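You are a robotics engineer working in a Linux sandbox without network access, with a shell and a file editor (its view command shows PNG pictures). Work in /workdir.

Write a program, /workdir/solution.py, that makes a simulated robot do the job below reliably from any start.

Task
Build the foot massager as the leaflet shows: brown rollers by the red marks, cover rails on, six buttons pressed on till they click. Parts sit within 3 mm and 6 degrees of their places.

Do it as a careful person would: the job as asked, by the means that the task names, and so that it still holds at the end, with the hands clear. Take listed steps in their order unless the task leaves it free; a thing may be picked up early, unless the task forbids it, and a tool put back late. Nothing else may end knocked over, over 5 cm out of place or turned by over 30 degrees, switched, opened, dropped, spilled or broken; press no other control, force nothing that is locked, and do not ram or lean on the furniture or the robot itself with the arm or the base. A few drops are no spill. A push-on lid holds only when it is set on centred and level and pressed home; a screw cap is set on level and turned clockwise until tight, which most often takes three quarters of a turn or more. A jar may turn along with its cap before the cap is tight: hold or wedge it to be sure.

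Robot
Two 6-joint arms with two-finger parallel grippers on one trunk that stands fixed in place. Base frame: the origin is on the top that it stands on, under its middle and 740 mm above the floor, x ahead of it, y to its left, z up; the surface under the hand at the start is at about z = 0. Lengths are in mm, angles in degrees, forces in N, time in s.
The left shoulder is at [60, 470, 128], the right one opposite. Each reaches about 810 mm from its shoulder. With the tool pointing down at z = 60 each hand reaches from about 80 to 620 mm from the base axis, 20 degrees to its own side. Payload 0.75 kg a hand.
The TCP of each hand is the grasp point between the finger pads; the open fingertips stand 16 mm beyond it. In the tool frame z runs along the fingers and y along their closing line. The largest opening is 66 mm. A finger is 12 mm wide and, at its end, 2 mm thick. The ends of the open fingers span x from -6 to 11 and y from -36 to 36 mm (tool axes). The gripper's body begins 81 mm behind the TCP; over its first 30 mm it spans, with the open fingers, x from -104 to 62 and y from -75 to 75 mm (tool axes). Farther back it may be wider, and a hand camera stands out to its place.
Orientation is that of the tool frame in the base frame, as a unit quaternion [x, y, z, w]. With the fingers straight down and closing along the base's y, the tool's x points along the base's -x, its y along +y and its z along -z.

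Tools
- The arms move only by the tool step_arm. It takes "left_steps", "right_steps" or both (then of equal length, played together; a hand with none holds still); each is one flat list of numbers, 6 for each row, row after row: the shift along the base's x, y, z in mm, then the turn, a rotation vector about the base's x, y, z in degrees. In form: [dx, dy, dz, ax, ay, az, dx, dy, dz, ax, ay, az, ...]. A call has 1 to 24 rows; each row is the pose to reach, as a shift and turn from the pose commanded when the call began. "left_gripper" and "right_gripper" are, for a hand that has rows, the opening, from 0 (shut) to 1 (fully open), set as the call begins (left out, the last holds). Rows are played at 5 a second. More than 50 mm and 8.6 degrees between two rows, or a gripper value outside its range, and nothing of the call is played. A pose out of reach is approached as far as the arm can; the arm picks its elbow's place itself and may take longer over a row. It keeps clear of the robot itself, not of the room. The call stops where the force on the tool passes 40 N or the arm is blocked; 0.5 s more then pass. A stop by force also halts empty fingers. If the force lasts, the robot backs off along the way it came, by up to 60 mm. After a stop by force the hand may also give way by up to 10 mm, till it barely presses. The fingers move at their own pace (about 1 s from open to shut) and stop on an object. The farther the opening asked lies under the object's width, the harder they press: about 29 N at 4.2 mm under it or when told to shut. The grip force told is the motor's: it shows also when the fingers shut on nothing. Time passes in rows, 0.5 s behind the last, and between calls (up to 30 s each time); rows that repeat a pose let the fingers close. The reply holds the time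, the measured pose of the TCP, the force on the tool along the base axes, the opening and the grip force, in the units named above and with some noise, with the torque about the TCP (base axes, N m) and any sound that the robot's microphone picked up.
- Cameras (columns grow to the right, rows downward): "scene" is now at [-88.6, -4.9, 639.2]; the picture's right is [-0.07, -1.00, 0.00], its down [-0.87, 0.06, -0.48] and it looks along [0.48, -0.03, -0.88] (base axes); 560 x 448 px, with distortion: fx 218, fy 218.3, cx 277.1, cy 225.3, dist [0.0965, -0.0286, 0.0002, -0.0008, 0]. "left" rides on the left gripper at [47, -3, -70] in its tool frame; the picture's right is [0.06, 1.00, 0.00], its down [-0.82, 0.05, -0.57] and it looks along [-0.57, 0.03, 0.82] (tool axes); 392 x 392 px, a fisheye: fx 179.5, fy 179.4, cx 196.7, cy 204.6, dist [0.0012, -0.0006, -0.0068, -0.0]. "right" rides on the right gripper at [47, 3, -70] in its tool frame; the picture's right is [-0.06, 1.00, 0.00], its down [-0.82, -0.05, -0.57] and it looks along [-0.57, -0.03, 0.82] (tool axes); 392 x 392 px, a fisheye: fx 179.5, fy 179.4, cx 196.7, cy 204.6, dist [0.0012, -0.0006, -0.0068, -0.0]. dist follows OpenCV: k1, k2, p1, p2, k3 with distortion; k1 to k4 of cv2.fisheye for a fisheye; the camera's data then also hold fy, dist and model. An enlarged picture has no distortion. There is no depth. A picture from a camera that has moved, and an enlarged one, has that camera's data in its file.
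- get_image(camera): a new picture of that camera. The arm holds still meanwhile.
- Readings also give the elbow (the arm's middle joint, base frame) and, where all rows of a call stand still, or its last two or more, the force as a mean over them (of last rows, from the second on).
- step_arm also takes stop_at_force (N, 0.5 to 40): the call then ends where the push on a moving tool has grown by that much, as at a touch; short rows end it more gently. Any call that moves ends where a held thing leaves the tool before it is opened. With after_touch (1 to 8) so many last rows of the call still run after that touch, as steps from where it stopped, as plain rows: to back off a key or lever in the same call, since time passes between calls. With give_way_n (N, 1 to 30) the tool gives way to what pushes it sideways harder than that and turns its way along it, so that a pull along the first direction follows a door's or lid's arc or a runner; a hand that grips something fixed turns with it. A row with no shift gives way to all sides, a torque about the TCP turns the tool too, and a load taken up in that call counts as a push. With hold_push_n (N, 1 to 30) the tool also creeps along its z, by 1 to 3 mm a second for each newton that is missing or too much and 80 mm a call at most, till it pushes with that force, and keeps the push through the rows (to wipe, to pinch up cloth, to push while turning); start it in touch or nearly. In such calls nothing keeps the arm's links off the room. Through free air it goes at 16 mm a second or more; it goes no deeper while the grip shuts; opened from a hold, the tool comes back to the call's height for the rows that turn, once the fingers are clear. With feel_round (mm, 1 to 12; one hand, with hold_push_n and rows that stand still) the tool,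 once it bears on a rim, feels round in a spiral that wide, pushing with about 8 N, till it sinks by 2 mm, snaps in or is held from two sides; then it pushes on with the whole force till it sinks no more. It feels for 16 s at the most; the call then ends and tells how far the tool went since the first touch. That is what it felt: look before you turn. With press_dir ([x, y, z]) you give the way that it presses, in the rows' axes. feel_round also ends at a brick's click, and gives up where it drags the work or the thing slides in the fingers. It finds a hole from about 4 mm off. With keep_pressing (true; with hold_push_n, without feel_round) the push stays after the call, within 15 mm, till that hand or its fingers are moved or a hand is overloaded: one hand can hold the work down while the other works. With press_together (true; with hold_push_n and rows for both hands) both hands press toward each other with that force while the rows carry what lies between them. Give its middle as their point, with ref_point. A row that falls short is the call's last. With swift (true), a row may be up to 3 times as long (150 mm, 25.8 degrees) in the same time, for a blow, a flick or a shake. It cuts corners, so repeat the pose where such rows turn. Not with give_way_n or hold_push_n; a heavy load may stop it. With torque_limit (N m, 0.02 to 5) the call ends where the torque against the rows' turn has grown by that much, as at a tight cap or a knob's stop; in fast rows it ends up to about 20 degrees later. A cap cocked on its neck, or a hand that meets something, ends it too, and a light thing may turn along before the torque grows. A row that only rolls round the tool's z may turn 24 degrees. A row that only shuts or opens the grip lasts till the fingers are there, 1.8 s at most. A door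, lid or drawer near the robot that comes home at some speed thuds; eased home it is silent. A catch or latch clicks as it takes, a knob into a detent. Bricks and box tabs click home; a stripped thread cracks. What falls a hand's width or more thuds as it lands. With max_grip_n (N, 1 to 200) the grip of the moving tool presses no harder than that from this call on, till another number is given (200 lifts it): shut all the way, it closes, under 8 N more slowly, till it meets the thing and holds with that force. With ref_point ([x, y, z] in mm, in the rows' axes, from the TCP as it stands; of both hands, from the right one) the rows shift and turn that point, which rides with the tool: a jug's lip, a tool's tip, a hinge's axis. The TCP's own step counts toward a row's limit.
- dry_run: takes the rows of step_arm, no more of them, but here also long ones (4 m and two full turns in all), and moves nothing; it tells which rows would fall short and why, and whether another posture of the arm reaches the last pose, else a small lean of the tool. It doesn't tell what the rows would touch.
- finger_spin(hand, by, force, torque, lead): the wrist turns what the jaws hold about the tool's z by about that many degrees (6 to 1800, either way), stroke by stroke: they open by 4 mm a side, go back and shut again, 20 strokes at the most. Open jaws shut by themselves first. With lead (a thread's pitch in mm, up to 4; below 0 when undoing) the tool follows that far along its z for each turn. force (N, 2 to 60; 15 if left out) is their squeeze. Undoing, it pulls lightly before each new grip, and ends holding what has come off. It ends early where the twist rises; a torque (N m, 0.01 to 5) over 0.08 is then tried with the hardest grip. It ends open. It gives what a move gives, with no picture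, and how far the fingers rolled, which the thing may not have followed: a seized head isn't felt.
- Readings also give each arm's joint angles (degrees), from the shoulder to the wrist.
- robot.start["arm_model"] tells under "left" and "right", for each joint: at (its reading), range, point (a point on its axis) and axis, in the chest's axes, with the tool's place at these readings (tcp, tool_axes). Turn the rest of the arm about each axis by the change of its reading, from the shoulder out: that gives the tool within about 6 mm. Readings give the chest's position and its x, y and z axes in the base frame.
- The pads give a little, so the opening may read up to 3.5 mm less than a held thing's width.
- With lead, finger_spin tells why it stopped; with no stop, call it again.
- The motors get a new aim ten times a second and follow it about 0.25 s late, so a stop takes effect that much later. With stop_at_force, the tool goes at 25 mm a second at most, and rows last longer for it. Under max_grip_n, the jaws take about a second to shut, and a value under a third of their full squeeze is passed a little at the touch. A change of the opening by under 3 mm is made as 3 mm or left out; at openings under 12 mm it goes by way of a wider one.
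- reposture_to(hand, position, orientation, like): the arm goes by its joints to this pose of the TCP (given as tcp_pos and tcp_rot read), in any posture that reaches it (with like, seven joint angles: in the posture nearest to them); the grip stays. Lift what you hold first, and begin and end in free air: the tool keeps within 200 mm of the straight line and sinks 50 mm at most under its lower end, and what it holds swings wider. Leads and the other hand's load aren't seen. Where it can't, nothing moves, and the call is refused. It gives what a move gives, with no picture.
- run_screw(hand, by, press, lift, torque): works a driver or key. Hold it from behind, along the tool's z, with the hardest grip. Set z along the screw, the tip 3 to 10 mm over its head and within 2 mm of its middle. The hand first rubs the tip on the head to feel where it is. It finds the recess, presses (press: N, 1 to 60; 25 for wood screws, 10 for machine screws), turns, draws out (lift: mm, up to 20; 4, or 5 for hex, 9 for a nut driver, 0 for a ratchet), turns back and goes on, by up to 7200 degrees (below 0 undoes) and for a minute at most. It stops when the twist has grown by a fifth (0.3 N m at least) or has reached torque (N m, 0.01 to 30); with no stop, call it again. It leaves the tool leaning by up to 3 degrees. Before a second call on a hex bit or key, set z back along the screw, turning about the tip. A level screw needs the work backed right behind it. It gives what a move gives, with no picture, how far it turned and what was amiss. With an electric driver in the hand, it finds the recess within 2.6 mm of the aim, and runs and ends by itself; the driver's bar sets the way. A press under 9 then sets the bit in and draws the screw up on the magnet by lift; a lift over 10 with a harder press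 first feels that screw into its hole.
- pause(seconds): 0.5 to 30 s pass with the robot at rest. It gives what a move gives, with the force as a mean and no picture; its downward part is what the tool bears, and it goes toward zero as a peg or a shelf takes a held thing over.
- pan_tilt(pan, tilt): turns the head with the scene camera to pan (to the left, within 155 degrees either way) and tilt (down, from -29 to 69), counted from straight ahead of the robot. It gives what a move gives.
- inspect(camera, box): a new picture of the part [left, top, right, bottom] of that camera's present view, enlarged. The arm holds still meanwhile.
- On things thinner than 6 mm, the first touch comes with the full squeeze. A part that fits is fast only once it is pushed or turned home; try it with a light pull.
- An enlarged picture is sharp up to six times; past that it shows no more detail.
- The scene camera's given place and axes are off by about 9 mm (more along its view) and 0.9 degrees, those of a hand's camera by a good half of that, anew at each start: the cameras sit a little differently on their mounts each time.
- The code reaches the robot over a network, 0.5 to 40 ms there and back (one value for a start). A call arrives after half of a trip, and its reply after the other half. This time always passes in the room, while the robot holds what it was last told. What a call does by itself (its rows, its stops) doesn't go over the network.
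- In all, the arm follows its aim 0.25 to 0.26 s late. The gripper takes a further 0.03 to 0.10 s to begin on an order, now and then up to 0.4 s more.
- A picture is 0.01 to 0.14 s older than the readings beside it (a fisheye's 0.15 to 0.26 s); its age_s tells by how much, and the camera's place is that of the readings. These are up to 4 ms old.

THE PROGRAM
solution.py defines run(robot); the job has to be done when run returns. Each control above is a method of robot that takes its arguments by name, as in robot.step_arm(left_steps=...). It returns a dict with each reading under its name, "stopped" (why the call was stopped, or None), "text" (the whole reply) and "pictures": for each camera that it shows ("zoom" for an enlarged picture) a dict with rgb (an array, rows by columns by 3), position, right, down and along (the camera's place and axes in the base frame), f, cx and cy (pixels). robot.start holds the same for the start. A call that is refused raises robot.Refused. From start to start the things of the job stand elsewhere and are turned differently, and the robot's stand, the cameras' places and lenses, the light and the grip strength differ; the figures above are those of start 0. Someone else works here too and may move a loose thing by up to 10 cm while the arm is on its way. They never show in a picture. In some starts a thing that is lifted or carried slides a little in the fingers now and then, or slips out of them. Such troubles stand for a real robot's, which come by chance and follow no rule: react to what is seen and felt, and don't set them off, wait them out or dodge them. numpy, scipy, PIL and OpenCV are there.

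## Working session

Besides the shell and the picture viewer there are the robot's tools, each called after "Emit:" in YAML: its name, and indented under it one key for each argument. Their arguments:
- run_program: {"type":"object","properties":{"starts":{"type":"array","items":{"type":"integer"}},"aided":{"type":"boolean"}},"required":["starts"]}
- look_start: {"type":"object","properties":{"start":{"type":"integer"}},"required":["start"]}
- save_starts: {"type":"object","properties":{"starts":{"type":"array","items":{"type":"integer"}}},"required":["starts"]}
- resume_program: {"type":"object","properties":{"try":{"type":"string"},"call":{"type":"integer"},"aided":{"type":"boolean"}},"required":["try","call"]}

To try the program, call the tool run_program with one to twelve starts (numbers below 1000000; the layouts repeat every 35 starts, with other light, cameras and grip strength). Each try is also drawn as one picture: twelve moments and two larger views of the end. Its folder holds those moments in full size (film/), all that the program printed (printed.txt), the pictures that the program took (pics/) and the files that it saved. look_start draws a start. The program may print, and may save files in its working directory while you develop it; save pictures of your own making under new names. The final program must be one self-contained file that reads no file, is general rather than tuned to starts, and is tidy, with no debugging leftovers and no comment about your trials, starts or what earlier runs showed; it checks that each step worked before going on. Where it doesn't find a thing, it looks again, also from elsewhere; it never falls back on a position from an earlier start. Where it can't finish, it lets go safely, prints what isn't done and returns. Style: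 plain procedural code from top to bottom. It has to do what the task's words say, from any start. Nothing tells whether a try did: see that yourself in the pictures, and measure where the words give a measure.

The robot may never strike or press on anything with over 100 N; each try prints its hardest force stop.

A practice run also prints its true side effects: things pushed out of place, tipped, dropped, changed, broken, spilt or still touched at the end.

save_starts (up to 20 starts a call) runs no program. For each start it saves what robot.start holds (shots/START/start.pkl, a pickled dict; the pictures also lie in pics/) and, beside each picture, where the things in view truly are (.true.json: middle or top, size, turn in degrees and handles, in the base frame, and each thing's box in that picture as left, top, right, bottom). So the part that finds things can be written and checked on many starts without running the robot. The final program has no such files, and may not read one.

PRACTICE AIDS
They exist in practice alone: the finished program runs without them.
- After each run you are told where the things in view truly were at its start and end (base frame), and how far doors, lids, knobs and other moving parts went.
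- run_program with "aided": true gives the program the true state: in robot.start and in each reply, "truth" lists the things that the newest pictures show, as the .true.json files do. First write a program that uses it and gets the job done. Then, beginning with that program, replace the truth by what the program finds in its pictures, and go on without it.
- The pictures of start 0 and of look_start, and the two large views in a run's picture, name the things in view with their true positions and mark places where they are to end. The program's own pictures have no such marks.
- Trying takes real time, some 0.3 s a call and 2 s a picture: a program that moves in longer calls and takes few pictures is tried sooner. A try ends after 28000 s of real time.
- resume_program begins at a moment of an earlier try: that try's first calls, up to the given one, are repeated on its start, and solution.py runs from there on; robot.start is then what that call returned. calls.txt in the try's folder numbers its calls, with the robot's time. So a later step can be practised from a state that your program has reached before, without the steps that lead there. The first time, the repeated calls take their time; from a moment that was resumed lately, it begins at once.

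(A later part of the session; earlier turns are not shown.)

```bash
cd /workdir; cat src/50_survey.py src/60_room.py
```

```text
# ---------------------------------------------------------------- finding things by their colours

def colour_classes(colours, grey):
    """Which of the colours are those of the things of the job, given the table's grey."""
    L = np.log((colours + 4) / (grey + 4))
    chroma = L[..., [0, 2]] - L[..., [1]]
    hue, strength = heading(chroma), norm(chroma, axis=-1)
    warm = (strength > 0.16) & (hue > -85) & (hue < 15)
    dark = hue - 25 * L[..., 1] > -33
    red = warm & (chroma[..., 0] > 0.62) & (hue > -30)
    return {"wood": warm & ~dark, "brown": warm & dark & ~red & (L[..., 1] > -1.5), "red": red,
            "green": (strength > 0.25) & (abs(hue) > 165) | (strength > 0.25) & (hue < -110),
            "blue": (strength > 0.2) & (hue > 90) & (hue < 165)}


def table_grey(colours):
    L = np.log(colours[colours.min(-1) > 0.6 * np.median(colours)] + 4)
    chroma, middle = L[:, [0, 2]] - L[:, [1]], np.array([0.05, 0.0])
    for radius in (0.2, 0.15, 0.1, 0.06):
        near = norm(chroma - middle, axis=1) <= max(radius, norm(chroma - middle, axis=1).min())
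        middle = np.median(chroma[near], 0)
    return np.exp(np.median(L[near], 0)) - 4


def top_view(views, height, leaflet):
    """The colour classes at the table's cells, where the views see them at this height."""
    cells = CELLS + height * UP
    colours, seen = np.zeros(cells.shape, np.float32), np.zeros(cells.shape[:2], bool)
    for view in views:
        uv = pixels(view, cells)
        inside = in_picture(view, uv, 1)
        colours[inside], seen = sample(view["rgb"].astype(np.float32), uv)[inside], seen | inside
    eye, P = carry(inv(leaflet["pose"]), views[0]["pose"][:3, 3]), carry(inv(leaflet["pose"]), cells)
    crossing = P + (eye - P) * (P[..., :1] / (P[..., :1] - eye[0]))
    seen &= ~((P[..., 0] > 0) & (abs(crossing[..., 1:]) < np.add(leaflet["half"][1:], 6)).all(-1))
    classes = colour_classes(colours, table_grey(colours[seen]))
    return {name: (mask & seen).astype(np.float32) for name, mask in classes.items()}


def footprint(half, yaw, offsets):
    """Which of the offsets lie in a turned rectangle, or in a disc where it has a single measure."""
    P = offsets @ about("z", yaw)[:2, :2]
    return norm(P, axis=-1) < half[0] if len(half) == 1 else (abs(P) < half).all(-1)


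def best_footprint(mask, half, step=6):
    """Where the mask fills such a footprint best and is empty around it: the score and the pose."""
    count = int((norm(half) + 14) / CELL) + 1
    offsets = grid(*[np.arange(-count, count + 1) * CELL] * 2).reshape(2 * count + 1, -1, 2)
    best = (-1, None)
    for yaw in range(0, 180 if len(half) == 2 else 1, step):
        core = footprint(half, yaw, offsets)
        rim = footprint(np.add(half, 13), yaw, offsets) & ~footprint(np.add(half, 4), yaw, offsets)
        score = cv2.filter2D(mask, -1, core / core.sum() - 0.6 * rim / rim.sum(), borderType=cv2.BORDER_CONSTANT)
        score = cv2.GaussianBlur(score, (0, 0), 1)
        if score.max() > best[0]:
            best = score.max(), pose(about("z", yaw), CELLS.reshape(-1, 3)[score.argmax()])
    return best


def covered(T, half):
    """Which of the table's cells lie in the footprint at T."""
    return footprint(half, heading(T[:3, 0]), CELLS[..., :2] - T[:2, 3])


def find_leaflet(view):
    """The leaflet is the bright board that leans behind the work."""
    half = np.array(LEAFLET_HALF, float)
    rim = np.r_[grid([0], np.linspace(-0.9, 0.9, 12), [-1, 1]), grid([0], [-1, 1], np.linspace(-0.9, 0.9, 12))]
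    inwards = -7.0 * np.trunc(rim)
    brightness = np.log(view["image"].sum(2) + 10)
    best = np.array([530.0, 0, 0, 32, 1])
    for ranges in ([np.arange(-90, 130, 6), np.arange(-220, 220, 6), np.arange(-15, 16, 3), [0], [0]],
                   [np.arange(-6, 7, 2)] * 2 + [np.arange(-2, 3), [-3, 0, 3], [-0.02, 0, 0.02]]):
        tries = best + grid(*ranges)
        T = pose(about("z", tries[:, 2]) @ about("y", tries[:, 3]) * tries[:, 4, None, None], tries[:, :3] * [1, 1, 0])
        inner, outer = (np.concatenate([sample(brightness, pixels(view, carry(piece, rim * half + half * UP + d)))
                                        for piece in np.array_split(T, 4)]) for d in (inwards, -inwards))
        best = tries[np.clip(inner - outer, -0.4, 0.4).mean(1).argmax()]
    T = pose(about("z", best[2]) @ about("y", best[3]), best[:3] * [1, 1, 0])
    return {"kind": "leaflet", "pose": T @ pose(p=half * [1, 0, 1]), "half": half}


def find_frame(top):
    """The frame's rough pose in a top view, or None."""
    score, T = best_footprint(top["wood"] + top["red"] + top["brown"] + top["green"], (126, 108), 4)
    if score < 0.55:
        return None
    turns = T @ pose(about("z", [0, 90, 180, 270]))
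    marks = [(top["red"][covered(turned @ pose(p=[0, -96, 0]), (95, 22))].sum()
              + top["brown"][covered(turned @ pose(p=[0, -68, 0]), (95, 22))].sum()) for turned in turns]
    return {"kind": "frame", "pose": turns[np.argmax(marks)]} if max(marks) > 300 / CELL ** 2 else None


def find_loose(top, frame, furnishings, eye):
    """The rough poses of the parts that lie beside the frame, from a top view at the height of a roller's axle."""
    free, parts = ~covered(frame["pose"], (130, 112)), []
    for kind, colour, half, count in (("rail", "wood", (104, 11), 3), ("ribbed", "wood", (43, 15), 4),
                                      ("green", "green", (43, 15), 2), ("smooth", "brown", (43, 15), 2),
                                      ("button", "brown", (10,), 6)):
        for _ in range(count):
            score, T = best_footprint(top[colour] * free, half, 3 if kind == "rail" else 9)
            if score < (0.62 if kind == "rail" else 0.45):
                break
            on_mat = any(thing["kind"] == "mat" and distance(thing, raised(T, 4)[:3, 3]) < 0 for thing in furnishings)
            height = RESTING[kind] + 2 * MAT_HALF[2] * on_mat
            place = eye + (raised(T, 16)[:3, 3] - eye) * (eye[2] - height) / (eye[2] - 16)
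            parts.append({"kind": kind, "pose": pose(T[:3, :3] @ UPRIGHT[kind], place)})
            free &= ~covered(T, np.add(half, 7))
    return parts


def find_furnishings(top):
    """The blue mats that the parts lie on, and what else is large and blue: the basket."""
    things, blue = [], cv2.morphologyEx(top["blue"], cv2.MORPH_OPEN, np.ones((3, 3))) * (CELLS[..., 0] > 60)
    filled = np.maximum(blue, 0.6 * (top["wood"] + top["brown"] + top["green"]))
    for _ in range(2):
        score, T = best_footprint(filled, MAT_HALF[:2], 2)
        if score > 0.5 and blue[covered(T, MAT_HALF[:2])].mean() > 0.3:
            things.append({"kind": "mat", "pose": raised(T, MAT_HALF[2]), "half": MAT_HALF})
            for mask in (filled, blue):
                mask[covered(T, np.add(MAT_HALF[:2], 8))] = 0
    rest = CELLS[cv2.morphologyEx(blue, cv2.MORPH_OPEN, np.ones((9, 9))) > 0]
    if len(rest) > 300:
        low, high = rest.min(0), rest.max(0) + 105 * UP
        things.append({"kind": "basket", "pose": pose(p=(low + high) / 2), "half": (high - low) / 2})
    return things


# ---------------------------------------------------------------- keeping clear

def make_seats():
    """The places of the parts in the frame's axes, step by step as the leaflet has them."""
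    steps = [[(kind, pose(p=[side * WALLS[2] / 2, y, SLOT_FLOOR + AXLE_RADIUS])) for side in (-1, 1)]
             for kind, y in zip(ROWS, SLOTS)]
    steps.append([("rail", pose(about("z", 90), [x, 0, WALL_TOP + RAIL_HALF[2]])) for x in WALLS])
    steps.append([("button", pose(UPRIGHT["button"], [x, y, WALL_TOP + 2 * RAIL_HALF[2] + RESTING["button"]]))
                  for x, y in grid(WALLS, PEGS)])
    return [[{"kind": kind, "place": place, "filled": False} for kind, place in step] for step in steps]


def make_world(robot):
    arms = [make_arm(robot.start, hand) for hand in ("left", "right")]
    posts = [(-20, 0, 30, 700), (-20, 0, 55, 40)]
    posts += [(*arm["shoulder"][:2], radius, height) for arm in arms for radius, height in ((108, 25), (72, 190))]
    return {"robot": robot, "arms": arms, "steps": make_seats(), "frame": None, "loose": [], "furnishings": [],
            "scene error": np.eye(4),
            "posts": [{"kind": "post", "pose": pose(p=[x, y, height / 2]), "half": (radius, radius, height / 2)}
                      for x, y, radius, height in posts]}


def seated(world, seat):
    return {"kind": seat["kind"], "pose": world["frame"]["pose"] @ seat["place"]}


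def assembly(world):
    """The frame and the parts that are on it."""
    if world["frame"] is None:
        return []
    return [world["frame"]] + [seated(world, seat) for step in world["steps"] for seat in step if seat["filled"]]


def everything(world):
    return world["posts"] + world["furnishings"] + world["loose"] + assembly(world)


def hand_points(opening):
    """Points on the fingers, the gripper and the wrist in the tool's axes, and the room that each needs."""
    x0, x1, y0, y1 = finger_section(back := np.array([0, 2.5, 5, 8, 12, 16, 21, 27, 34, 42, 51, 60]))
    finger = np.concatenate([np.stack([x0 + share * (x1 - x0), side * (opening / 2 + y), FINGERTIP - back], 1)
                             for share in (0, 0.5, 1) for y in (y0, y1) for side in (-1, 1)])
    body = np.r_[grid([-20, 25], np.linspace(-75, 75, 8), [-60, -100]), grid([35, 62], [-14, 14], [-57, -85]),
                 grid(np.linspace(-104, -25, 5), [-25, 0, 25], [-81, -135]),
                 grid([-45, 45], [-45, 45], [-130, -170, -210, -245])]
    return np.r_[finger, body], np.r_[1.0 + 0.1 * (FINGERTIP - finger[:, 2]), np.full(len(body), 9.0)]


def part_points(part):
    """Points along a part's axis, and the room that each needs."""
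    length, radius = {"rail": (105, 13), "button": (0, 12)}.get(part["kind"], (53, 16))
    points = carry(part["pose"], grid(np.linspace(-length, length, 1 + length // 7), [0], [0]))
    return points, np.full(len(points), radius)


def clearance(points, room, things, floor=0.0):
    """How much more room than they need these points have, from the things and from the floor."""
    least = (points[..., 2] - room).min() - floor
    low, high = points.reshape(-1, 3).min(0), points.reshape(-1, 3).max(0)
    for thing in things:
        middle = thing["pose"][:3, 3]
        if norm(np.clip(middle, low, high) - middle) < thing_size(thing) + 40:
            least = min(least, (distance(thing, points) - room).min())
    return least


def load_points(arm, opening=None):
    """The points of the hand and of what it holds."""
    pieces = [hand_points(arm["opening"] if opening is None else opening)]
    pieces += [part_points(arm["held"])] if arm["held"] else []
    return [np.concatenate(piece) for piece in zip(*pieces)]


def hovering(tool, points, room):
    """The tool's pose, raised till all its points are at travelling height."""
    return raised(tool, max(0.0, TRAVEL_HEIGHT - (carry(tool, points)[:, 2] - room).min()))


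def travel(world, arm, tool, opening=None):
    """Takes the tool to this pose on an arc that keeps clear of everything, once the other arm is out of the way."""
    robot, (points, room) = world["robot"], load_points(arm, max(arm["opening"], opening or 0))
    for other in world["arms"]:
        if other is not arm and not other["parked"]:
            park(world, other)
    return fly(robot, arm, tool, points, room, everything(world), opening)


def fly(robot, arm, tool, points, room, things, opening=None):
    above = hovering(tool_pose(arm), points, room)
    if above[2, 3] > tool_pose(arm)[2, 3] + 8:
        reach(robot, arm, above, 20)
    goal, lifts = readings_for(arm, tool), (0, 5, 10, 16, 24, 34, 46)
    spare = [min(8, clearance(carry(tool_pose(arm, arc(arm["q"], goal, 24, lift)[2:-2]), points), room, things,
                              TRAVEL_HEIGHT - 20)) for lift in lifts]
    options = {} if opening is None else {arm["hand"] + "_gripper": min(opening / 66, 1.0)}
    arrived = reach(robot, arm, tool, 40, lifts[np.argmax(spare)], **options)
    lag = arm["command"] - arm["q"] - SAG
    arm["command"] = arm["command"] - (lag - np.clip(lag, -1.2 * PLAY - 0.1, 1.2 * PLAY + 0.1))
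    return arrived


def park(world, arm):
    """Takes the arm to its own side, where it hides nothing."""
    tool = pose(DOWN, np.multiply(PARK, [1, arm["side"], 1]))
    fly(world["robot"], arm, tool, *load_points(arm), everything(world))
    arm["parked"] = True


# ---------------------------------------------------------------- looking

def box_around(view, points, margin):
    uv, size = pixels(view, points).reshape(-1, 2), np.array(view["rgb"].shape[1::-1])
    return np.r_[np.clip(uv.min(0) - margin, 0, size - 24), np.clip(uv.max(0) + margin, 24, size)].astype(int).tolist()


def scene_view(world, points=None):
    """A picture from the head: the whole view, or these points enlarged."""
    if points is None:
        picture = world["robot"].get_image(camera="scene")["pictures"]["scene"]
    else:
        box = box_around(world["scene"], points, 2)
        picture = world["robot"].inspect(camera="scene", box=box)["pictures"]["zoom"]
    return make_view(picture, world["scene error"] @ told_camera(picture))


def hand_view(world, arm, points=None):
    """A picture from the hand: the whole view, or these points enlarged."""
    robot, hand = world["robot"], arm["hand"]
    if points is None:
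        picture = robot.get_image(camera=hand)["pictures"][hand]
    else:
        lens = dict(robot.start["pictures"][hand], pose=tool_pose(arm) @ arm["mount"])
        picture = robot.inspect(camera=hand, box=box_around(lens, points, 4))["pictures"]["zoom"]
    arm["q"] = inverse(arm, told_camera(picture) @ inv(arm["told mount"]))
    return make_view(picture, tool_pose(arm) @ arm["mount"])


def corners(thing, margin):
    """The corners of a box around the thing."""
    half = {"button": (10, 10, 10), "rail": RAIL_HALF, "frame": (124, 106, 30)}.get(thing["kind"], (53, 15, 15))
    middle = 30 * UP if thing["kind"] == "frame" else 0
    return carry(thing["pose"], middle + grid(*[(-1, 1)] * 3) * np.add(half, margin))


def fit_frame(world, views, rough, spread, others=()):
    """The frame as the views show it near the rough pose, or None."""
    others = list(others) + [dict(seat, pose=rough["pose"] @ seat["place"])
                             for step in world["steps"] for seat in step if seat["filled"]]
    for share in (1, 0.4):
        rough = locate(views[:1], rough, others, np.multiply(spread, share))
    frame = refine(views, rough, others, spread, (2.5, 1.5, 0.8))
    return frame if frame["agreement"] > 0.3 and frame["share"] > 0.45 else None


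def fit_part(views, rough, others, spread):
    """The part as the views show it near the rough pose, with how well they bear it out."""
    part = locate(views, rough, others, spread)
    part = refine(views, locate(views, part, others, np.multiply(spread, 0.5)), others, spread, (1.5, 1.0, 0.7))
    return dict(part, agreement=agreements(views, part, others).mean())


def hole_evidence(view, button):
    """Above zero where the view shows the dark hole as it should, below zero where it should but doesn't."""
    hole = carry(button["pose"], [-RESTING["button"], 0, 0])
    if angle_between(hole - view["pose"][:3, 3], button["pose"][:3, 0]) > 72:
        return 0.0
    inner, outer = (sample(view["image"], pixels(view, carry(button["pose"], circle([-9, 0, 0], r, "x", 12)[0]))[None])
                    for r in (2.2, 6.7))
    return float(np.interp(np.median(inner[..., 0]) / np.median(outer[..., 0]), [0.65, 0.85], [1, -1]))


def lies_flat(middle, things):
    """Whether a button there rests on the bare table or well on a mat, with nothing to lean on."""
    for thing in things:
        if thing["kind"] == "mat":
            if -2 < (abs(carry(inv(thing["pose"]), middle)) - MAT_HALF)[:2].max() < 16:
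                return False
        elif distance(thing, middle) < 13:
            return False
    return True


def fit_button(views, rough, others):
    """As fit_part, for a button that may stand or lie any way round."""
    rough = dict(rough, pose=pose(UPRIGHT["button"], rough["pose"][:3, 3]))
    middle = fit_part(views, rough, others, [6, 6, 6, 0.01, 0.01, 0.01])["pose"][:3, 3]
    axes = [(0, -90, 0.01, 0.01), (0, 90, 0.01, 0.01)] + [(yaw, 0, 0.01, 15) for yaw in range(0, 360, 30)]
    if not lies_flat(middle, others):
        axes += [(yaw, slope, 15, 15) for slope in (-55, 55) for yaw in range(0, 360, 45)]
    fits = []
    for yaw, slope, *doubt in axes:
        part = dict(rough, pose=pose(about("z", yaw) @ about("y", slope), middle))
        part = refine(views, part, others, [3, 3, 3, 0.01, *doubt], (3.0, 2.0, 1.2, 0.8))
        singly = [(view, refine([view], part, others, [0.5] * 3 + [0.01] * 3, (1.0, 0.7))) for view in views]
        agreement = np.mean([agreements([view], fit, others).mean() for view, fit in singly])
        merit = agreement + 0.4 * sum(hole_evidence(view, fit) for view, fit in singly) + 0.04 * (slope == -90)
        fits.append(dict(part, agreement=agreement, merit=merit))
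    return max(fits, key=lambda fit: fit["merit"])


def survey(world):
    """Looks the table over from the head, with the arms out of the way. Tells whether the frame is found."""
    for arm in world["arms"]:
        if not arm["parked"]:
            park(world, arm)
    world["scene"] = scene_view(world)
    leaflet = find_leaflet(world["scene"])
    views = [world["scene"]] + [scene_view(world, grid(xs, ys, [0])) for xs in ((300, 690), (0, 340))
                                for ys in ((-510, 30), (-30, 510))]
    top = top_view(views, 16, leaflet)
    rough = find_frame(top)
    if rough is None:
        return False
    frame = fit_frame(world, [scene_view(world, corners(rough, 10))], rough, [5, 5, 8, 1, 1, 2])
    world.update(frame=frame or rough, leaflet=leaflet,
                 furnishings=[leaflet] + find_furnishings(top_view(views, 8, leaflet)))
    world["loose"] = find_loose(top, world["frame"], world["furnishings"], world["scene"]["pose"][:3, 3])
    return frame is not None


# ---------------------------------------------------------------- calibration

def find_mount(robot, arm):
    """Finds how the hand's camera sits, from the fingers in its picture."""
    view = make_view(robot.start["pictures"][arm["hand"]], arm["told mount"])
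    hand = locate([view], fingers(arm, np.eye(4)), [], [5, 5, 5, 0.5, 0.5, 0.5])
    hand = refine([view], hand, [], [3, 3, 3, 0.5, 0.5, 0.7])
    if hand["share"] > 0.5:
        arm["mount"] = inv(hand["pose"]) @ arm["told mount"]


def viewpoints(world, arm, target, tilts, ranges):
    """Poses of the tool, the easiest first, from which the hand's camera sees the target above the fingers."""
    yaw, tilt, way = grid(np.arange(0, 360, 15), tilts, ranges).T
    tools = pose(about("z", yaw) @ DOWN @ about("y", tilt))
    camera = tools @ arm["mount"]
    tools[:, :3, 3] = target - unit(camera[:, :3, 2] - 0.3 * camera[:, :3, 1]) * way[:, None] - camera[:, :3, 3]
    points, room = load_points(arm)
    costs = strain(arm, tools)
    return np.array([tools[k] for k in np.argsort(costs) if costs[k] < 1.5
                     and clearance(carry(tools[k], points), room, everything(world), TRAVEL_HEIGHT - 20) > 15])


def unlike(arm, tools, count):
    """So many of the tool's poses, as unlike each other as may be."""
    q, chosen = inverse(arm, tools) * [1, 1, 1, 0.5, 1, 0.25], [0]
    while len(chosen) < count:
        chosen.append(norm(q[:, None] - q[chosen], axis=2).min(1).argmax())
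    return tools[sorted(chosen, key=lambda k: q[k, 5])]


def calibrate(world):
    """Finds the errors of the joints and of the cameras from views of the frame. Tells whether that worked."""
    arms, before, sightings = world["arms"], world["frame"]["pose"], []
    for number, arm in enumerate(arms):
        for tool in unlike(arm, viewpoints(world, arm, before[:3, 3], (-20, 0, 20), (230, 280)), 6):
            travel(world, arm, tool)
            view = hand_view(world, arm)
            rough = find_frame(top_view([view], 16, world["leaflet"]))
            frame = rough and fit_frame(world, [view], rough, [6, 6, 10, 3, 3, 2], [fingers(arm)])
            if frame:
                sightings.append((number, arm["q"], inv(frame["pose"]) @ view["pose"]))
    if np.bincount([number for number, _, _ in sightings], minlength=2).min() < 3:
        return False
    if not survey(world) or norm(gap(world["frame"]["pose"], before)[[0, 1, 5]]) > 4:
        return False
    start = pose(about("z", heading(before[:3, 0])), before[:3, 3] * [1, 1, 0])

    def unpack(x):
        return moved(start, [x[0], x[1], 0, 0, 0, x[2]]), x[3:15].reshape(2, 6), x[15:].reshape(2, 6)

    def errors(x):
        frame, offsets, mounts = unpack(x)
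        ahead, found = pose(p=100 * UP), []
        for number, q, camera in sightings:
            model = forward(arms[number], q + offsets[number])[0] @ arms[number]["mount"] @ twist(mounts[number])
            found.append(gap(frame @ camera @ ahead, model @ ahead) * [1, 1, 1, 3, 3, 3])
        return np.r_[np.ravel(found), x[:3] / [15, 15, 2], offsets.ravel() / 4, (mounts / [0.6, 0.6, 0.6, 0.3, 0.3, 0.3]).ravel()]

    solution = least_squares(errors, least_squares(errors, np.zeros(27)).x, loss="soft_l1", f_scale=0.7)
    if np.median(abs(solution.fun[:6 * len(sightings)])) > 1:
        return False
    frame, offsets, mounts = unpack(solution.x)
    for arm, offset, mount in zip(arms, offsets, mounts):
        arm.update(offsets=offset, mount=arm["mount"] @ twist(mount))
    world["scene error"] = frame @ inv(world["frame"]["pose"]) @ world["scene error"]
    return survey(world)
```

```bash
cd /workdir; cat src/70_plan.py src/80_job.py dev/tail.py dev/lib.py tools.py
```

```text
# ---------------------------------------------------------------- planning

def grips(kind):
    """Poses that such a part may have in the tool's axes, and what speaks against each."""
    pitches = np.arange(-180, 180, 7.5) if kind == "button" else np.arange(-37.5, 46, 7.5)
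    depth = {"rail": 10.5, "button": 8.0}.get(kind, 4.0)
    pitch, shallower, along = grid(pitches, (0, 2), (0, -2 * SLOTS[2]) if kind == "rail" else [0]).T
    places = np.stack([0 * pitch + FINGER_MIDDLE, 0 * pitch, depth + shallower], 1)
    poses = pose(about("y", pitch) @ DOWN @ UPRIGHT[kind], places) @ pose(p=np.outer(-along, [1, 0, 0]))
    return poses, 0.3 * shallower + 0.7 * (kind == "rail") * (along == 0)


def alike(kind, T):
    """The poses in which such a part looks just as it does at T."""
    rolls = about("x", [0] if kind == "rail" else np.arange(0, 360, 7.5))
    turns = pose(rolls if kind == "button" else np.r_[rolls, about("z", 180) @ rolls])
    return (T[..., None, :, :] @ turns).reshape(-1, 4, 4)


def effort(arm, tools):
    """What speaks against working with the tool in these poses."""
    tilt, slope = angle_between(tools[..., :3, 2], -UP), 90 - angle_between(tools[..., :3, 1], UP)
    cost = strain(arm, tools) + (tilt / 32) ** 2 + (slope / 18) ** 2 + 0.5 * strain(arm, raised(tools, 60))
    return np.where((tilt < 50) & (abs(slope) < 25), cost, np.inf)


def easiest(arm, grip, goals, opening, things):
    """The cost and the number of the goal that the arm serves best with this grip, clear of the things."""
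    tools = goals @ inv(grip)
    costs, (points, room) = effort(arm, tools), hand_points(opening)
    for k in np.argsort(costs)[:16]:
        if costs[k] == np.inf:
            break
        spare = clearance(carry(np.array([tools[k], raised(tools[k], 12), raised(tools[k], 40)]), points), room, things)
        if spare > 0:
            return costs[k], k
    return np.inf, None


def seat_goals(world, seats):
    return alike(seats[0]["kind"], np.array([seated(world, seat)["pose"] for seat in seats]))


def ways_down(kind, grip):
    """The tool's tilts at which the part may be set on the table, with the work that is then still left."""
    tilts = np.arange(-45, 36, 2.5)
    R = DOWN @ about("y", tilts) @ grip[:3, :3]
    if kind == "button":
        leaning = angle_between(R[:, :, 0], UP)
        left = np.select([leaning < 18, abs(leaning - 88) < 17], [leaning / 30, 5 + abs(leaning - 88) / 30], np.inf)
    else:
        left = np.where(angle_between(R[:, :, 2], UP) < 2, 0, np.inf)
    return tilts, left + (tilts / 45) ** 2


def ready_to_fit(part):
    return part["kind"] != "button" or part["pose"][2, 0] > 0.995


def plan(world, part, seats, arms=None):
    """The best way to take the part: the arm, the grip and the tool's pose. None if there is none."""
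    kind, things = part["kind"], [thing for thing in everything(world) if thing is not part]
    (poses, costs), starts, goals = grips(kind), alike(kind, part["pose"]), seat_goals(world, seats)
    options, best = [], {"cost": np.inf}
    fitting = {arm["hand"]: np.array([effort(arm, goals @ inv(grip)).min() if grip[2, 0 if kind == "button" else 2] < -0.6
                                      else np.inf for grip in poses]) for arm in world["arms"]}
    relay = RELAY + min(min(onward.min() for onward in fitting.values()), 10)
    for arm in arms or world["arms"]:
        for grip, cost, onward in zip(poses, costs + effort(arm, starts @ inv(poses)[:, None]).min(1), fitting[arm["hand"]]):
            if cost < np.inf:
                options.append((cost + relay + ways_down(kind, grip)[1].min(), arm, grip, None))
                options += [(cost + CARE * onward, arm, grip, onward)] if ready_to_fit(part) else []
    for bound, arm, grip, onward in sorted(options, key=lambda option: option[0]):
        if bound >= best["cost"]:
            break
        cost, k = easiest(arm, grip, starts, WIDTHS[kind] + 11, things)
        cost += bound - effort(arm, starts @ inv(grip)).min()
        if onward is not None and cost < best["cost"]:
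            cost += CARE * (easiest(arm, grip, goals, WIDTHS[kind] + 5, things)[0] - onward)
        if cost < best["cost"]:
            best = {"cost": cost, "arm": arm, "grip": grip, "pose": starts[k], "direct": onward is not None}
    return best if "arm" in best else None


def place_to_set_down(world, arm, seats):
    """A pose of the tool that sets its part on the bare table, where the work can best go on. Or None."""
    part, things = arm["held"], everything(world)
    kind, (tilts, left) = part["kind"], ways_down(part["kind"], part["pose"])
    spots = grid(np.arange(50, 500, 20), np.arange(-420, 421, 20), [5])
    spots = spots[np.min([distance(thing, spots) for thing in things], 0) > 32] * [1, 1, 0]
    goals = seat_goals(world, seats)
    taker = min(world["arms"], key=lambda other: norm(goals[:, :3, 3] - other["shoulder"], axis=1).min())
    points, room = hand_points(WIDTHS[kind] + 8)
    found = []
    for tilt, work in sorted(zip(tilts, left), key=lambda pair: pair[1])[:4]:
        yaws = np.arange(0, 360, 15)
        tools = pose(about("z", yaws) @ DOWN @ about("y", tilt))
        lying = (tools[0] @ part["pose"])[2, 0]
        height = RESTING[kind] if kind != "button" else max(10.45 * np.sqrt(1 - lying ** 2) + 6.4 * abs(lying), 9 * (
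            np.sqrt(1 - lying ** 2) + abs(lying)) if lying > 0 else 0, 9)
        places = spots[:, None] + (height + 0.7) * UP - (tools @ part["pose"])[:, :3, 3]
        tools = pose(tools[:, :3, :3], places).reshape(-1, 4, 4)
        far = norm(tools[:, :3, 3] - (taker if work < 5 else arm)["shoulder"], axis=1)
        costs = work + effort(arm, tools) + ((far - 380) / 160) ** 2
        for k in np.argsort(costs)[:150]:
            laid = dict(part, pose=tools[k] @ part["pose"])
            if costs[k] == np.inf or len(found) >= 6:
                break
            if any(norm(gap(tools[k], other)) < 70 for _, other in found):
                continue
            body, girth = part_points(laid)
            if (clearance(body, girth + 12, things, -50) > 0
                    and clearance(carry(tools[k], points), room, things) > 0):
                onward = plan(world, at_rest(laid), seats)
                found += [(work + effort(arm, tools[k]) + onward["cost"], tools[k])] if onward else []
        if found:
            return min(found, key=lambda pair: pair[0])[1]
    return None


def at_rest(part):
    """The part as it lies once it is let go just over the table."""
    T, kind = part["pose"], part["kind"]
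    if kind == "button" and T[2, 0] > 0.8:
        return {"kind": kind, "pose": pose(UPRIGHT[kind], [*T[:2, 3], RESTING[kind]])}
    height = WIDTHS[kind] / 2 if kind == "button" else RESTING[kind]
    return {"kind": kind, "pose": pose(about("z", heading(T[:3, 0])), [*T[:2, 3], height])}


# ---------------------------------------------------------------- taking a part

def spread_of(kind, shift, swing):
    """How far a part's pose may be off; the roll of a turned part doesn't show."""
    return [shift] * 3 + ([0.01] * 3 if kind == "button" else [swing / 2 if kind == "rail" else 0.01, swing, swing])


def hover_over(world, arm, tool, opening=None):
    points, room = load_points(arm, opening)
    return travel(world, arm, hovering(tool, points, room), opening)


def examine(world, part, job):
    """Looks at a loose part from the hand and corrects its pose. Tells whether it is there."""
    arm, views, opening = job["arm"], [], WIDTHS[part["kind"]] + 14
    others = [thing for thing in everything(world) if thing is not part]
    if part["kind"] == "button":
        for tool in viewpoints(world, arm, part["pose"][:3, 3], (-25, -15), (190,))[:1]:
            travel(world, arm, tool, opening)
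            views.append(hand_view(world, arm, corners(part, 12)))
    hover_over(world, arm, job["pose"] @ inv(job["grip"]), opening)
    views.append(hand_view(world, arm, corners(part, 12)))
    if part["kind"] == "button":
        for mat in [thing for thing in others if thing["kind"] == "mat"]:
            fit = refine(views, locate(views, mat, [part], [3, 3, 1, 0.1, 0.1, 0.5]), [part], [3, 3, 1, 0.1, 0.1, 0.5])
            mat["pose"] = fit["pose"] if fit["share"] > 0.5 and fit["count"] > 20 else mat["pose"]
        found = fit_button(views, part, others)
    else:
        found = fit_part(views, part, others + [fingers(arm)], spread_of(part["kind"], 5, 5))
    if found["agreement"] < 0.6:
        return False
    part["pose"] = found["pose"]
    return True


def look_at_held(world, arm, swing=6):
    """Measures how the part sits in the fingers. Tells whether it is there."""
    part, kind = arm["held"], arm["held"]["kind"]
    if abs(arm["opening"] - WIDTHS[kind] + 1.3) > 3:
        return False
    middles = [[x, 0, 0] for x in PEGS] if kind == "rail" else [[0, 0, 0]]
    targets = [None] if kind == "rail" else []
    targets += [corners({"kind": kind if kind != "rail" else "button", "pose": held_part(arm)["pose"] @ pose(p=middle)}, 6)
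                for middle in middles]
    views = [dict(hand_view(world, arm, points), pose=arm["mount"]) for points in targets]
    spread = [3, 0.7, 3, 0.01, 0.01, 0.01] if kind == "button" else [3, 0.7, 3, 2 if kind == "rail" else 0.01, swing, 1.5]
    found = fit_part(views, part, [fingers(arm, np.eye(4))], spread)
    if found["agreement"] > 0.45:
        arm["held"] = {"kind": kind, "pose": found["pose"]}
    return found["agreement"] > 0.45


def take(world, part, seats):
    """Picks the part up. Gives the job that it was taken for, or None where that failed."""
    robot, kind, job = world["robot"], part["kind"], plan(world, part, seats)
    if job is None or not examine(world, part, job):
        return None
    job = plan(world, part, seats)
    if job is None:
        return None
    arm, grip, others = job["arm"], job["grip"], [thing for thing in everything(world) if thing is not part]
    target = dict(part, pose=job["pose"])
    hover_over(world, arm, target["pose"] @ inv(grip), WIDTHS[kind] + 12)
    for height in (None, 22):
        if height and not reach(robot, arm, raised(target["pose"] @ inv(grip), height)):
            return None
        view = hand_view(world, arm, corners(target, 8))
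        target = fit_part([view], target, others + [fingers(arm)], spread_of(kind, 1.5 if height else 2.5, 1.5))
        if target["agreement"] < 0.55:
            return None
    reach(robot, arm, raised(target["pose"] @ inv(grip), 3), 6)
    settle(robot, arm, grip, target["pose"], [1, 1, 1, 0.5, 0.5, 0.5], 4)
    held = inv(tool_pose(arm)) @ target["pose"]
    set_fingers(robot, arm, 0)
    world["loose"] = [thing for thing in world["loose"] if thing is not part]
    arm["held"] = {"kind": kind, "pose": pose(grip[:3, :3], held[:3, 3] * [1, 0, 1])}
    reach(robot, arm, raised(tool_pose(arm), 30), 8)
    return job if look_at_held(world, arm) else None


# ---------------------------------------------------------------- putting a part in its place

def lower(robot, arm, anchor, goal, step=4):
    """Lowers the anchor to the goal, or till it bears on something. Gives the height that is left."""
    weights, heights = np.array([1, 1, 1, 0.5, 0.5, 0.7]), []
    for _ in range(20):
        heights.append((tool_pose(arm) @ anchor)[2, 3] - goal[2, 3])
        if heights[-1] < 0.6 or len(heights) > 3 and heights[-4] - heights[-1] < 1.5:
            break
        if nudge(robot, arm, anchor, raised(goal, max(heights[-1] - step, -0.4)), weights)["stopped"]:
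            break
    return (tool_pose(arm) @ anchor)[2, 3] - goal[2, 3]


def let_go(world, arm):
    """Opens the fingers a little and draws them up and away."""
    kind, arm["held"] = arm["held"]["kind"], None
    set_fingers(world["robot"], arm, WIDTHS[kind] + 5)
    reach(world["robot"], arm, raised(tool_pose(arm), 30), 6)


def set_down(world, arm, seats):
    """Sets the held part on the table, for a better grip or for the other hand."""
    robot, tool = world["robot"], place_to_set_down(world, arm, seats)
    if tool is None:
        return False
    hover_over(world, arm, tool)
    if not look_at_held(world, arm):
        return False
    reach(robot, arm, raised(tool, 7))
    lower(robot, arm, arm["held"]["pose"], tool @ arm["held"]["pose"], 3)
    world["loose"].append(at_rest(held_part(arm)))
    let_go(world, arm)
    return True


def look_at_frame(world, arm, seat, spread):
    """Measures where the frame stands, from the hand. Tells whether it is there."""
    near = corners({"kind": "button", "pose": seated(world, seat)["pose"]}, 35)
    views = [hand_view(world, arm), hand_view(world, arm, near)]
    frame = fit_frame(world, views, world["frame"], spread, [fingers(arm)] + ([held_part(arm)] if arm["held"] else []))
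    world["frame"] = frame or world["frame"]
    return frame is not None


def press(world, arm, goal):
    robot = world["robot"]
    for k in range(14):
        q = readings_for(arm, raised(tool_pose(arm), -2.0)) - arm["q"]
        reply = glide(robot, arm, arm["command"] + q, 3, rest=3)
        print("   press", k, gap(held_part(arm)["pose"], goal)[:3], arm["force"], reply["stopped"], {k: v for k, v in reply.items() if "sound" in k or "hear" in k})
        if "click" in reply["text"]:
            print(reply["text"])
            return True
        if reply["stopped"] or arm["force"][2] > 33:
            break
    return False


def fit_on(world, arm, seats):
    """Puts the held part in one of the seats. Tells whether it sits there."""
    robot, kind = world["robot"], arm["held"]["kind"]
    goals = seat_goals(world, seats)
    _, k = easiest(arm, arm["held"]["pose"], goals, WIDTHS[kind] + 5, everything(world))
    if k is None:
        return False
    seat, place = seats[k * len(seats) // len(goals)], inv(world["frame"]["pose"]) @ goals[k]
    hover_over(world, arm, goals[k] @ inv(arm["held"]["pose"]))
    if not look_at_held(world, arm) or not look_at_frame(world, arm, seat, [4, 4, 4, 1, 1, 2]):
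        return False
    for attempt in range(3):
        reach(robot, arm, raised(world["frame"]["pose"] @ place, GATES[kind] + 4) @ inv(arm["held"]["pose"]), 6)
        if not look_at_held(world, arm) or not look_at_frame(world, arm, seat, [1.5, 1.5, 1.5, 0.5, 0.5, 0.5]):
            return False
        goal, anchor = world["frame"]["pose"] @ place, arm["held"]["pose"]
        settle(robot, arm, anchor, raised(goal, GATES[kind]), AIMS[kind], 12)
        left = lower(robot, arm, anchor, goal)
        if kind == "button":
            press(world, arm, goal)
            left = 0
        if left < 2:
            seat["filled"] = True
            let_go(world, arm)
            return True
    return False


def build(world):
    for step in world["steps"]:
        for attempt in range(6 * len(step)):
            seats = [seat for seat in step if not seat["filled"]]
            if not seats:
                break
            jobs = [(plan(world, part, seats), part) for part in world["loose"] if part["kind"] == seats[0]["kind"]]
            jobs = sorted([pair for pair in jobs if pair[0]], key=lambda pair: pair[0]["cost"])
            job = take(world, jobs[0][1], seats) if jobs else None
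            if job and (job["direct"] and fit_on(world, job["arm"], seats) or set_down(world, job["arm"], seats)):
                continue
            return False
    return True


def run(robot):
    world = make_world(robot)
    for arm in world["arms"]:
        find_mount(robot, arm)
    robot.pan_tilt(pan=0, tilt=60)
    if any(survey(world) and calibrate(world) for _ in range(3)):
        print(build(world))
    for arm in world["arms"]:
        park(world, arm)


# ======== development tail
import pickle, time, traceback
np.set_printoptions(suppress=True,linewidth=200,precision=2)
DBG={'n':0,'depth':0,'calls':0,'t':0,'world':None,'rec':[]}
def _say(*a): print('[%d %.0fs]'%(DBG['calls'],DBG['t'])+' '*DBG['depth'],*a,flush=True)
def _p(T): return '(%.1f %.1f %.1f|%.0f %.0f)'%(*T[:3,3],heading(T[:3,0]),angle_between(T[:3,0],UP))
def _strip(v): return {k:x for k,x in v.items() if k not in('image','fields')}
def _draw(view,things,others):
    im=cv2.resize((255*(np.clip(view['image'][:,:,::-1],0,255)/255)**.85).astype(np.uint8),None,fx=1.5,fy=1.5,interpolation=cv2.INTER_CUBIC)
    for t in things:
        P,D=visible_edges(view,t,others)
        for u,v in pixels(view,carry(t['pose'],P)): cv2.circle(im,(int(((u+.5)*1.5-.5)*16),int(((v+.5)*1.5-.5)*16)),9,(0,255,0) if t['kind']!='green' else (0,0,255),-1,cv2.LINE_AA,4)
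    return im
def _save(tag,views,thing,others,args):
    DBG['n']+=1; name='f%03d_%s'%(DBG['n'],tag)
    ims=[_draw(v,[thing],others) for v in views]; h=max(i.shape[0] for i in ims)
    cv2.imwrite(name+'.jpg',np.concatenate([np.pad(i,((0,h-len(i)),(0,0),(0,0))) for i in ims],1),[cv2.IMWRITE_JPEG_QUALITY,80])
    DBG['rec'].append((name,[_strip(v) for v in views],args,others,thing)); return name
def _wrap(name,after=None,before=None):
    f=globals()[name]
    def g(*a,**k):
        if before: before(*a,**k)
        DBG['depth']+=1
        try: r=f(*a,**k)
        finally: DBG['depth']-=1
        if after: after(r,*a,**k)
        return r
    globals()[name]=g
def _fp(r,views,rough,others,spread=None):
    _say(_save(r['kind'],views,r,others,(rough,spread)),_p(r['pose']),'moved',gap(r['pose'],rough['pose']),'agr %.2f'%r['agreement'])
def _ff(r,world,views,rough,spread,others=()):
    o=list(others)+[dict(kind=s['kind'],pose=(r or rough)['pose']@s['place']) for st in world['steps'] for s in st if s['filled']]
    _say(_save('frame',views,r or rough,o,(rough,spread)),*((_p(r['pose']),'moved',gap(r['pose'],rough['pose']),'agr %.2f sh %.2f'%(r['agreement'],r['share'])) if r else ['NOT FOUND']))
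_wrap('fit_part',_fp); _wrap('fit_button',_fp); _wrap('fit_frame',_ff)
_wrap('take',lambda r,w,p,s:_say('take ->',r and (r['arm']['hand'],'direct' if r['direct'] else 'relay','cost %.1f'%r['cost'],'tilt %.0f'%angle_between(tool_pose(r['arm'])[:3,2],-UP),'open',r['arm']['opening'])),lambda w,p,s:_say('TAKE',p['kind'],_p(p['pose'])))
_wrap('settle',lambda r,ro,arm,an,goal,*a:_say('settle',r,gap(tool_pose(arm)@an,goal)))
_wrap('lower',lambda r,ro,arm,an,goal,*a:_say('lower',gap(tool_pose(arm)@an,goal),arm['force']))
_wrap('fit_on',lambda r,w,arm,s:_say('fit_on ->',r)); _wrap('set_down',lambda r,w,arm,s:_say('set_down ->',r,_p(w['loose'][-1]['pose'])))
_wrap('survey',lambda r,w:_say('survey',r,[(p['kind'][:3],*p['pose'][:2,3].astype(int).tolist()) for p in w['loose']]))
_wrap('calibrate',lambda r,w:_say('calibrate',r,[a['offsets'] for a in w['arms']]))
_wrap('make_world',lambda r,ro:DBG.update(world=r))
class _Robot:
    def __init__(s,r): s.r=r; s.start=r.start
    def __getattr__(s,n):
        def f(**k):
            r=getattr(s.r,n)(**k); DBG['calls']+=1; DBG['t']=r.get('time_s',DBG['t'])
            if r.get('stopped'): _say('STOPPED',r['stopped'])
            x=[l for l in r.get('text','').split('\n') if any(w in l.lower() for w in('sound','heard','click','thud'))]
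            if x: _say('SOUND',x)
            return r
        return f
_run=run
def run(robot):
    t0=time.time()
    try: _run(_Robot(robot))
    except Exception: traceback.print_exc(file=__import__('sys').stdout)
    pickle.dump((DBG['rec'],{k:v for k,v in DBG['world'].items() if k not in('robot','scene')}),open('log.pkl','wb'))
    print('real %.0f s, cpu %.0f'%(time.time()-t0,time.process_time()))
import sys,glob,pickle,time; sys.path.insert(0,'/workdir')
from tools import *
import os
exec(compile(''.join(open(f).read() for f in sorted(glob.glob('/workdir/src/*.py'))),'/workdir/v/all.py','exec'))
open('/workdir/v/all.py','w').write(''.join(open(f).read() for f in sorted(glob.glob('/workdir/src/*.py'))))
np.set_printoptions(suppress=True,linewidth=200,precision=2)
def draw(view,things,scale=2,others=(),col=(0,255,0),im=None,gamma=.8):
    if im is None: im=cv2.resize((255*(bgr(view)/255)**gamma).astype(np.uint8),None,fx=scale,fy=scale,interpolation=cv2.INTER_CUBIC)
    for t in things:
        P,D=visible_edges(view,t,others)
        for u,v in pixels(view,carry(t['pose'],P)):
            cv2.circle(im,(int(((u+.5)*scale-.5)*16),int(((v+.5)*scale-.5)*16)),11,col,-1,cv2.LINE_AA,4)
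    return im
import numpy as np, cv2, pickle, json
def montage(ims, cols, scale=1):
    h=max(i.shape[0] for i in ims); w=max(i.shape[1] for i in ims)
    rows=(len(ims)+cols-1)//cols
    M=np.zeros((rows*h,cols*w,3),np.uint8)
    for k,i in enumerate(ims):
        M[(k//cols)*h:(k//cols)*h+i.shape[0],(k%cols)*w:(k%cols)*w+i.shape[1]]=i
    if scale!=1: M=cv2.resize(M,None,fx=scale,fy=scale,interpolation=cv2.INTER_CUBIC if scale>1 else cv2.INTER_AREA)
    return M
def pics(run, tagf=None):
    L=pickle.load(open(f'runs/{run}/log.pkl','rb'))
    out=[]
    for tag,r,S in L:
        for c,p in r.get('pictures',{}).items():
            if tagf is None or tag in tagf: out.append((tag,c,p,S,r))
    return out
def bgr(p): return np.ascontiguousarray(p['rgb'][:,:,::-1])
def plot(panels, name='v/a.png', W=1500, H=200):
    cols=[(200,80,0),(0,140,255),(0,160,0),(0,0,220),(160,0,160),(90,90,90)]
    ims=[]
    for title,curves in panels:
        im=np.full((H,W,3),255,np.uint8); lo=min(np.nanmin(c) for c in curves); hi=max(np.nanmax(c) for c in curves)+1e-6
        st=10**np.floor(np.log10((hi-lo)/2.5)); st*=[m for m in(1,2,5,10) if (hi-lo)/(st*m)<9][0]
        Y=lambda v:int(H-8-(v-lo)/(hi-lo)*(H-16))
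        for v in np.arange(np.ceil(lo/st)*st,hi,st):
            cv2.line(im,(40,Y(v)),(W,Y(v)),(220,220,220)); cv2.putText(im,'%g'%round(v,4),(0,Y(v)+4),0,.4,(0,0,0))
        for c,col in zip(curves,cols):
            pts=[(int(45+i*(W-50)/max(1,len(c)-1)),Y(v)) for i,v in enumerate(c) if np.isfinite(v)]
            cv2.polylines(im,[np.array(pts)],False,col,1,cv2.LINE_AA)
            for q in pts: cv2.circle(im,q,2,col,-1)
        cv2.putText(im,title,(50,14),0,.5,(0,0,0)); cv2.line(im,(0,H-1),(W,H-1),(0,0,0)); ims.append(im)
    cv2.imwrite(name,np.concatenate(ims))
```

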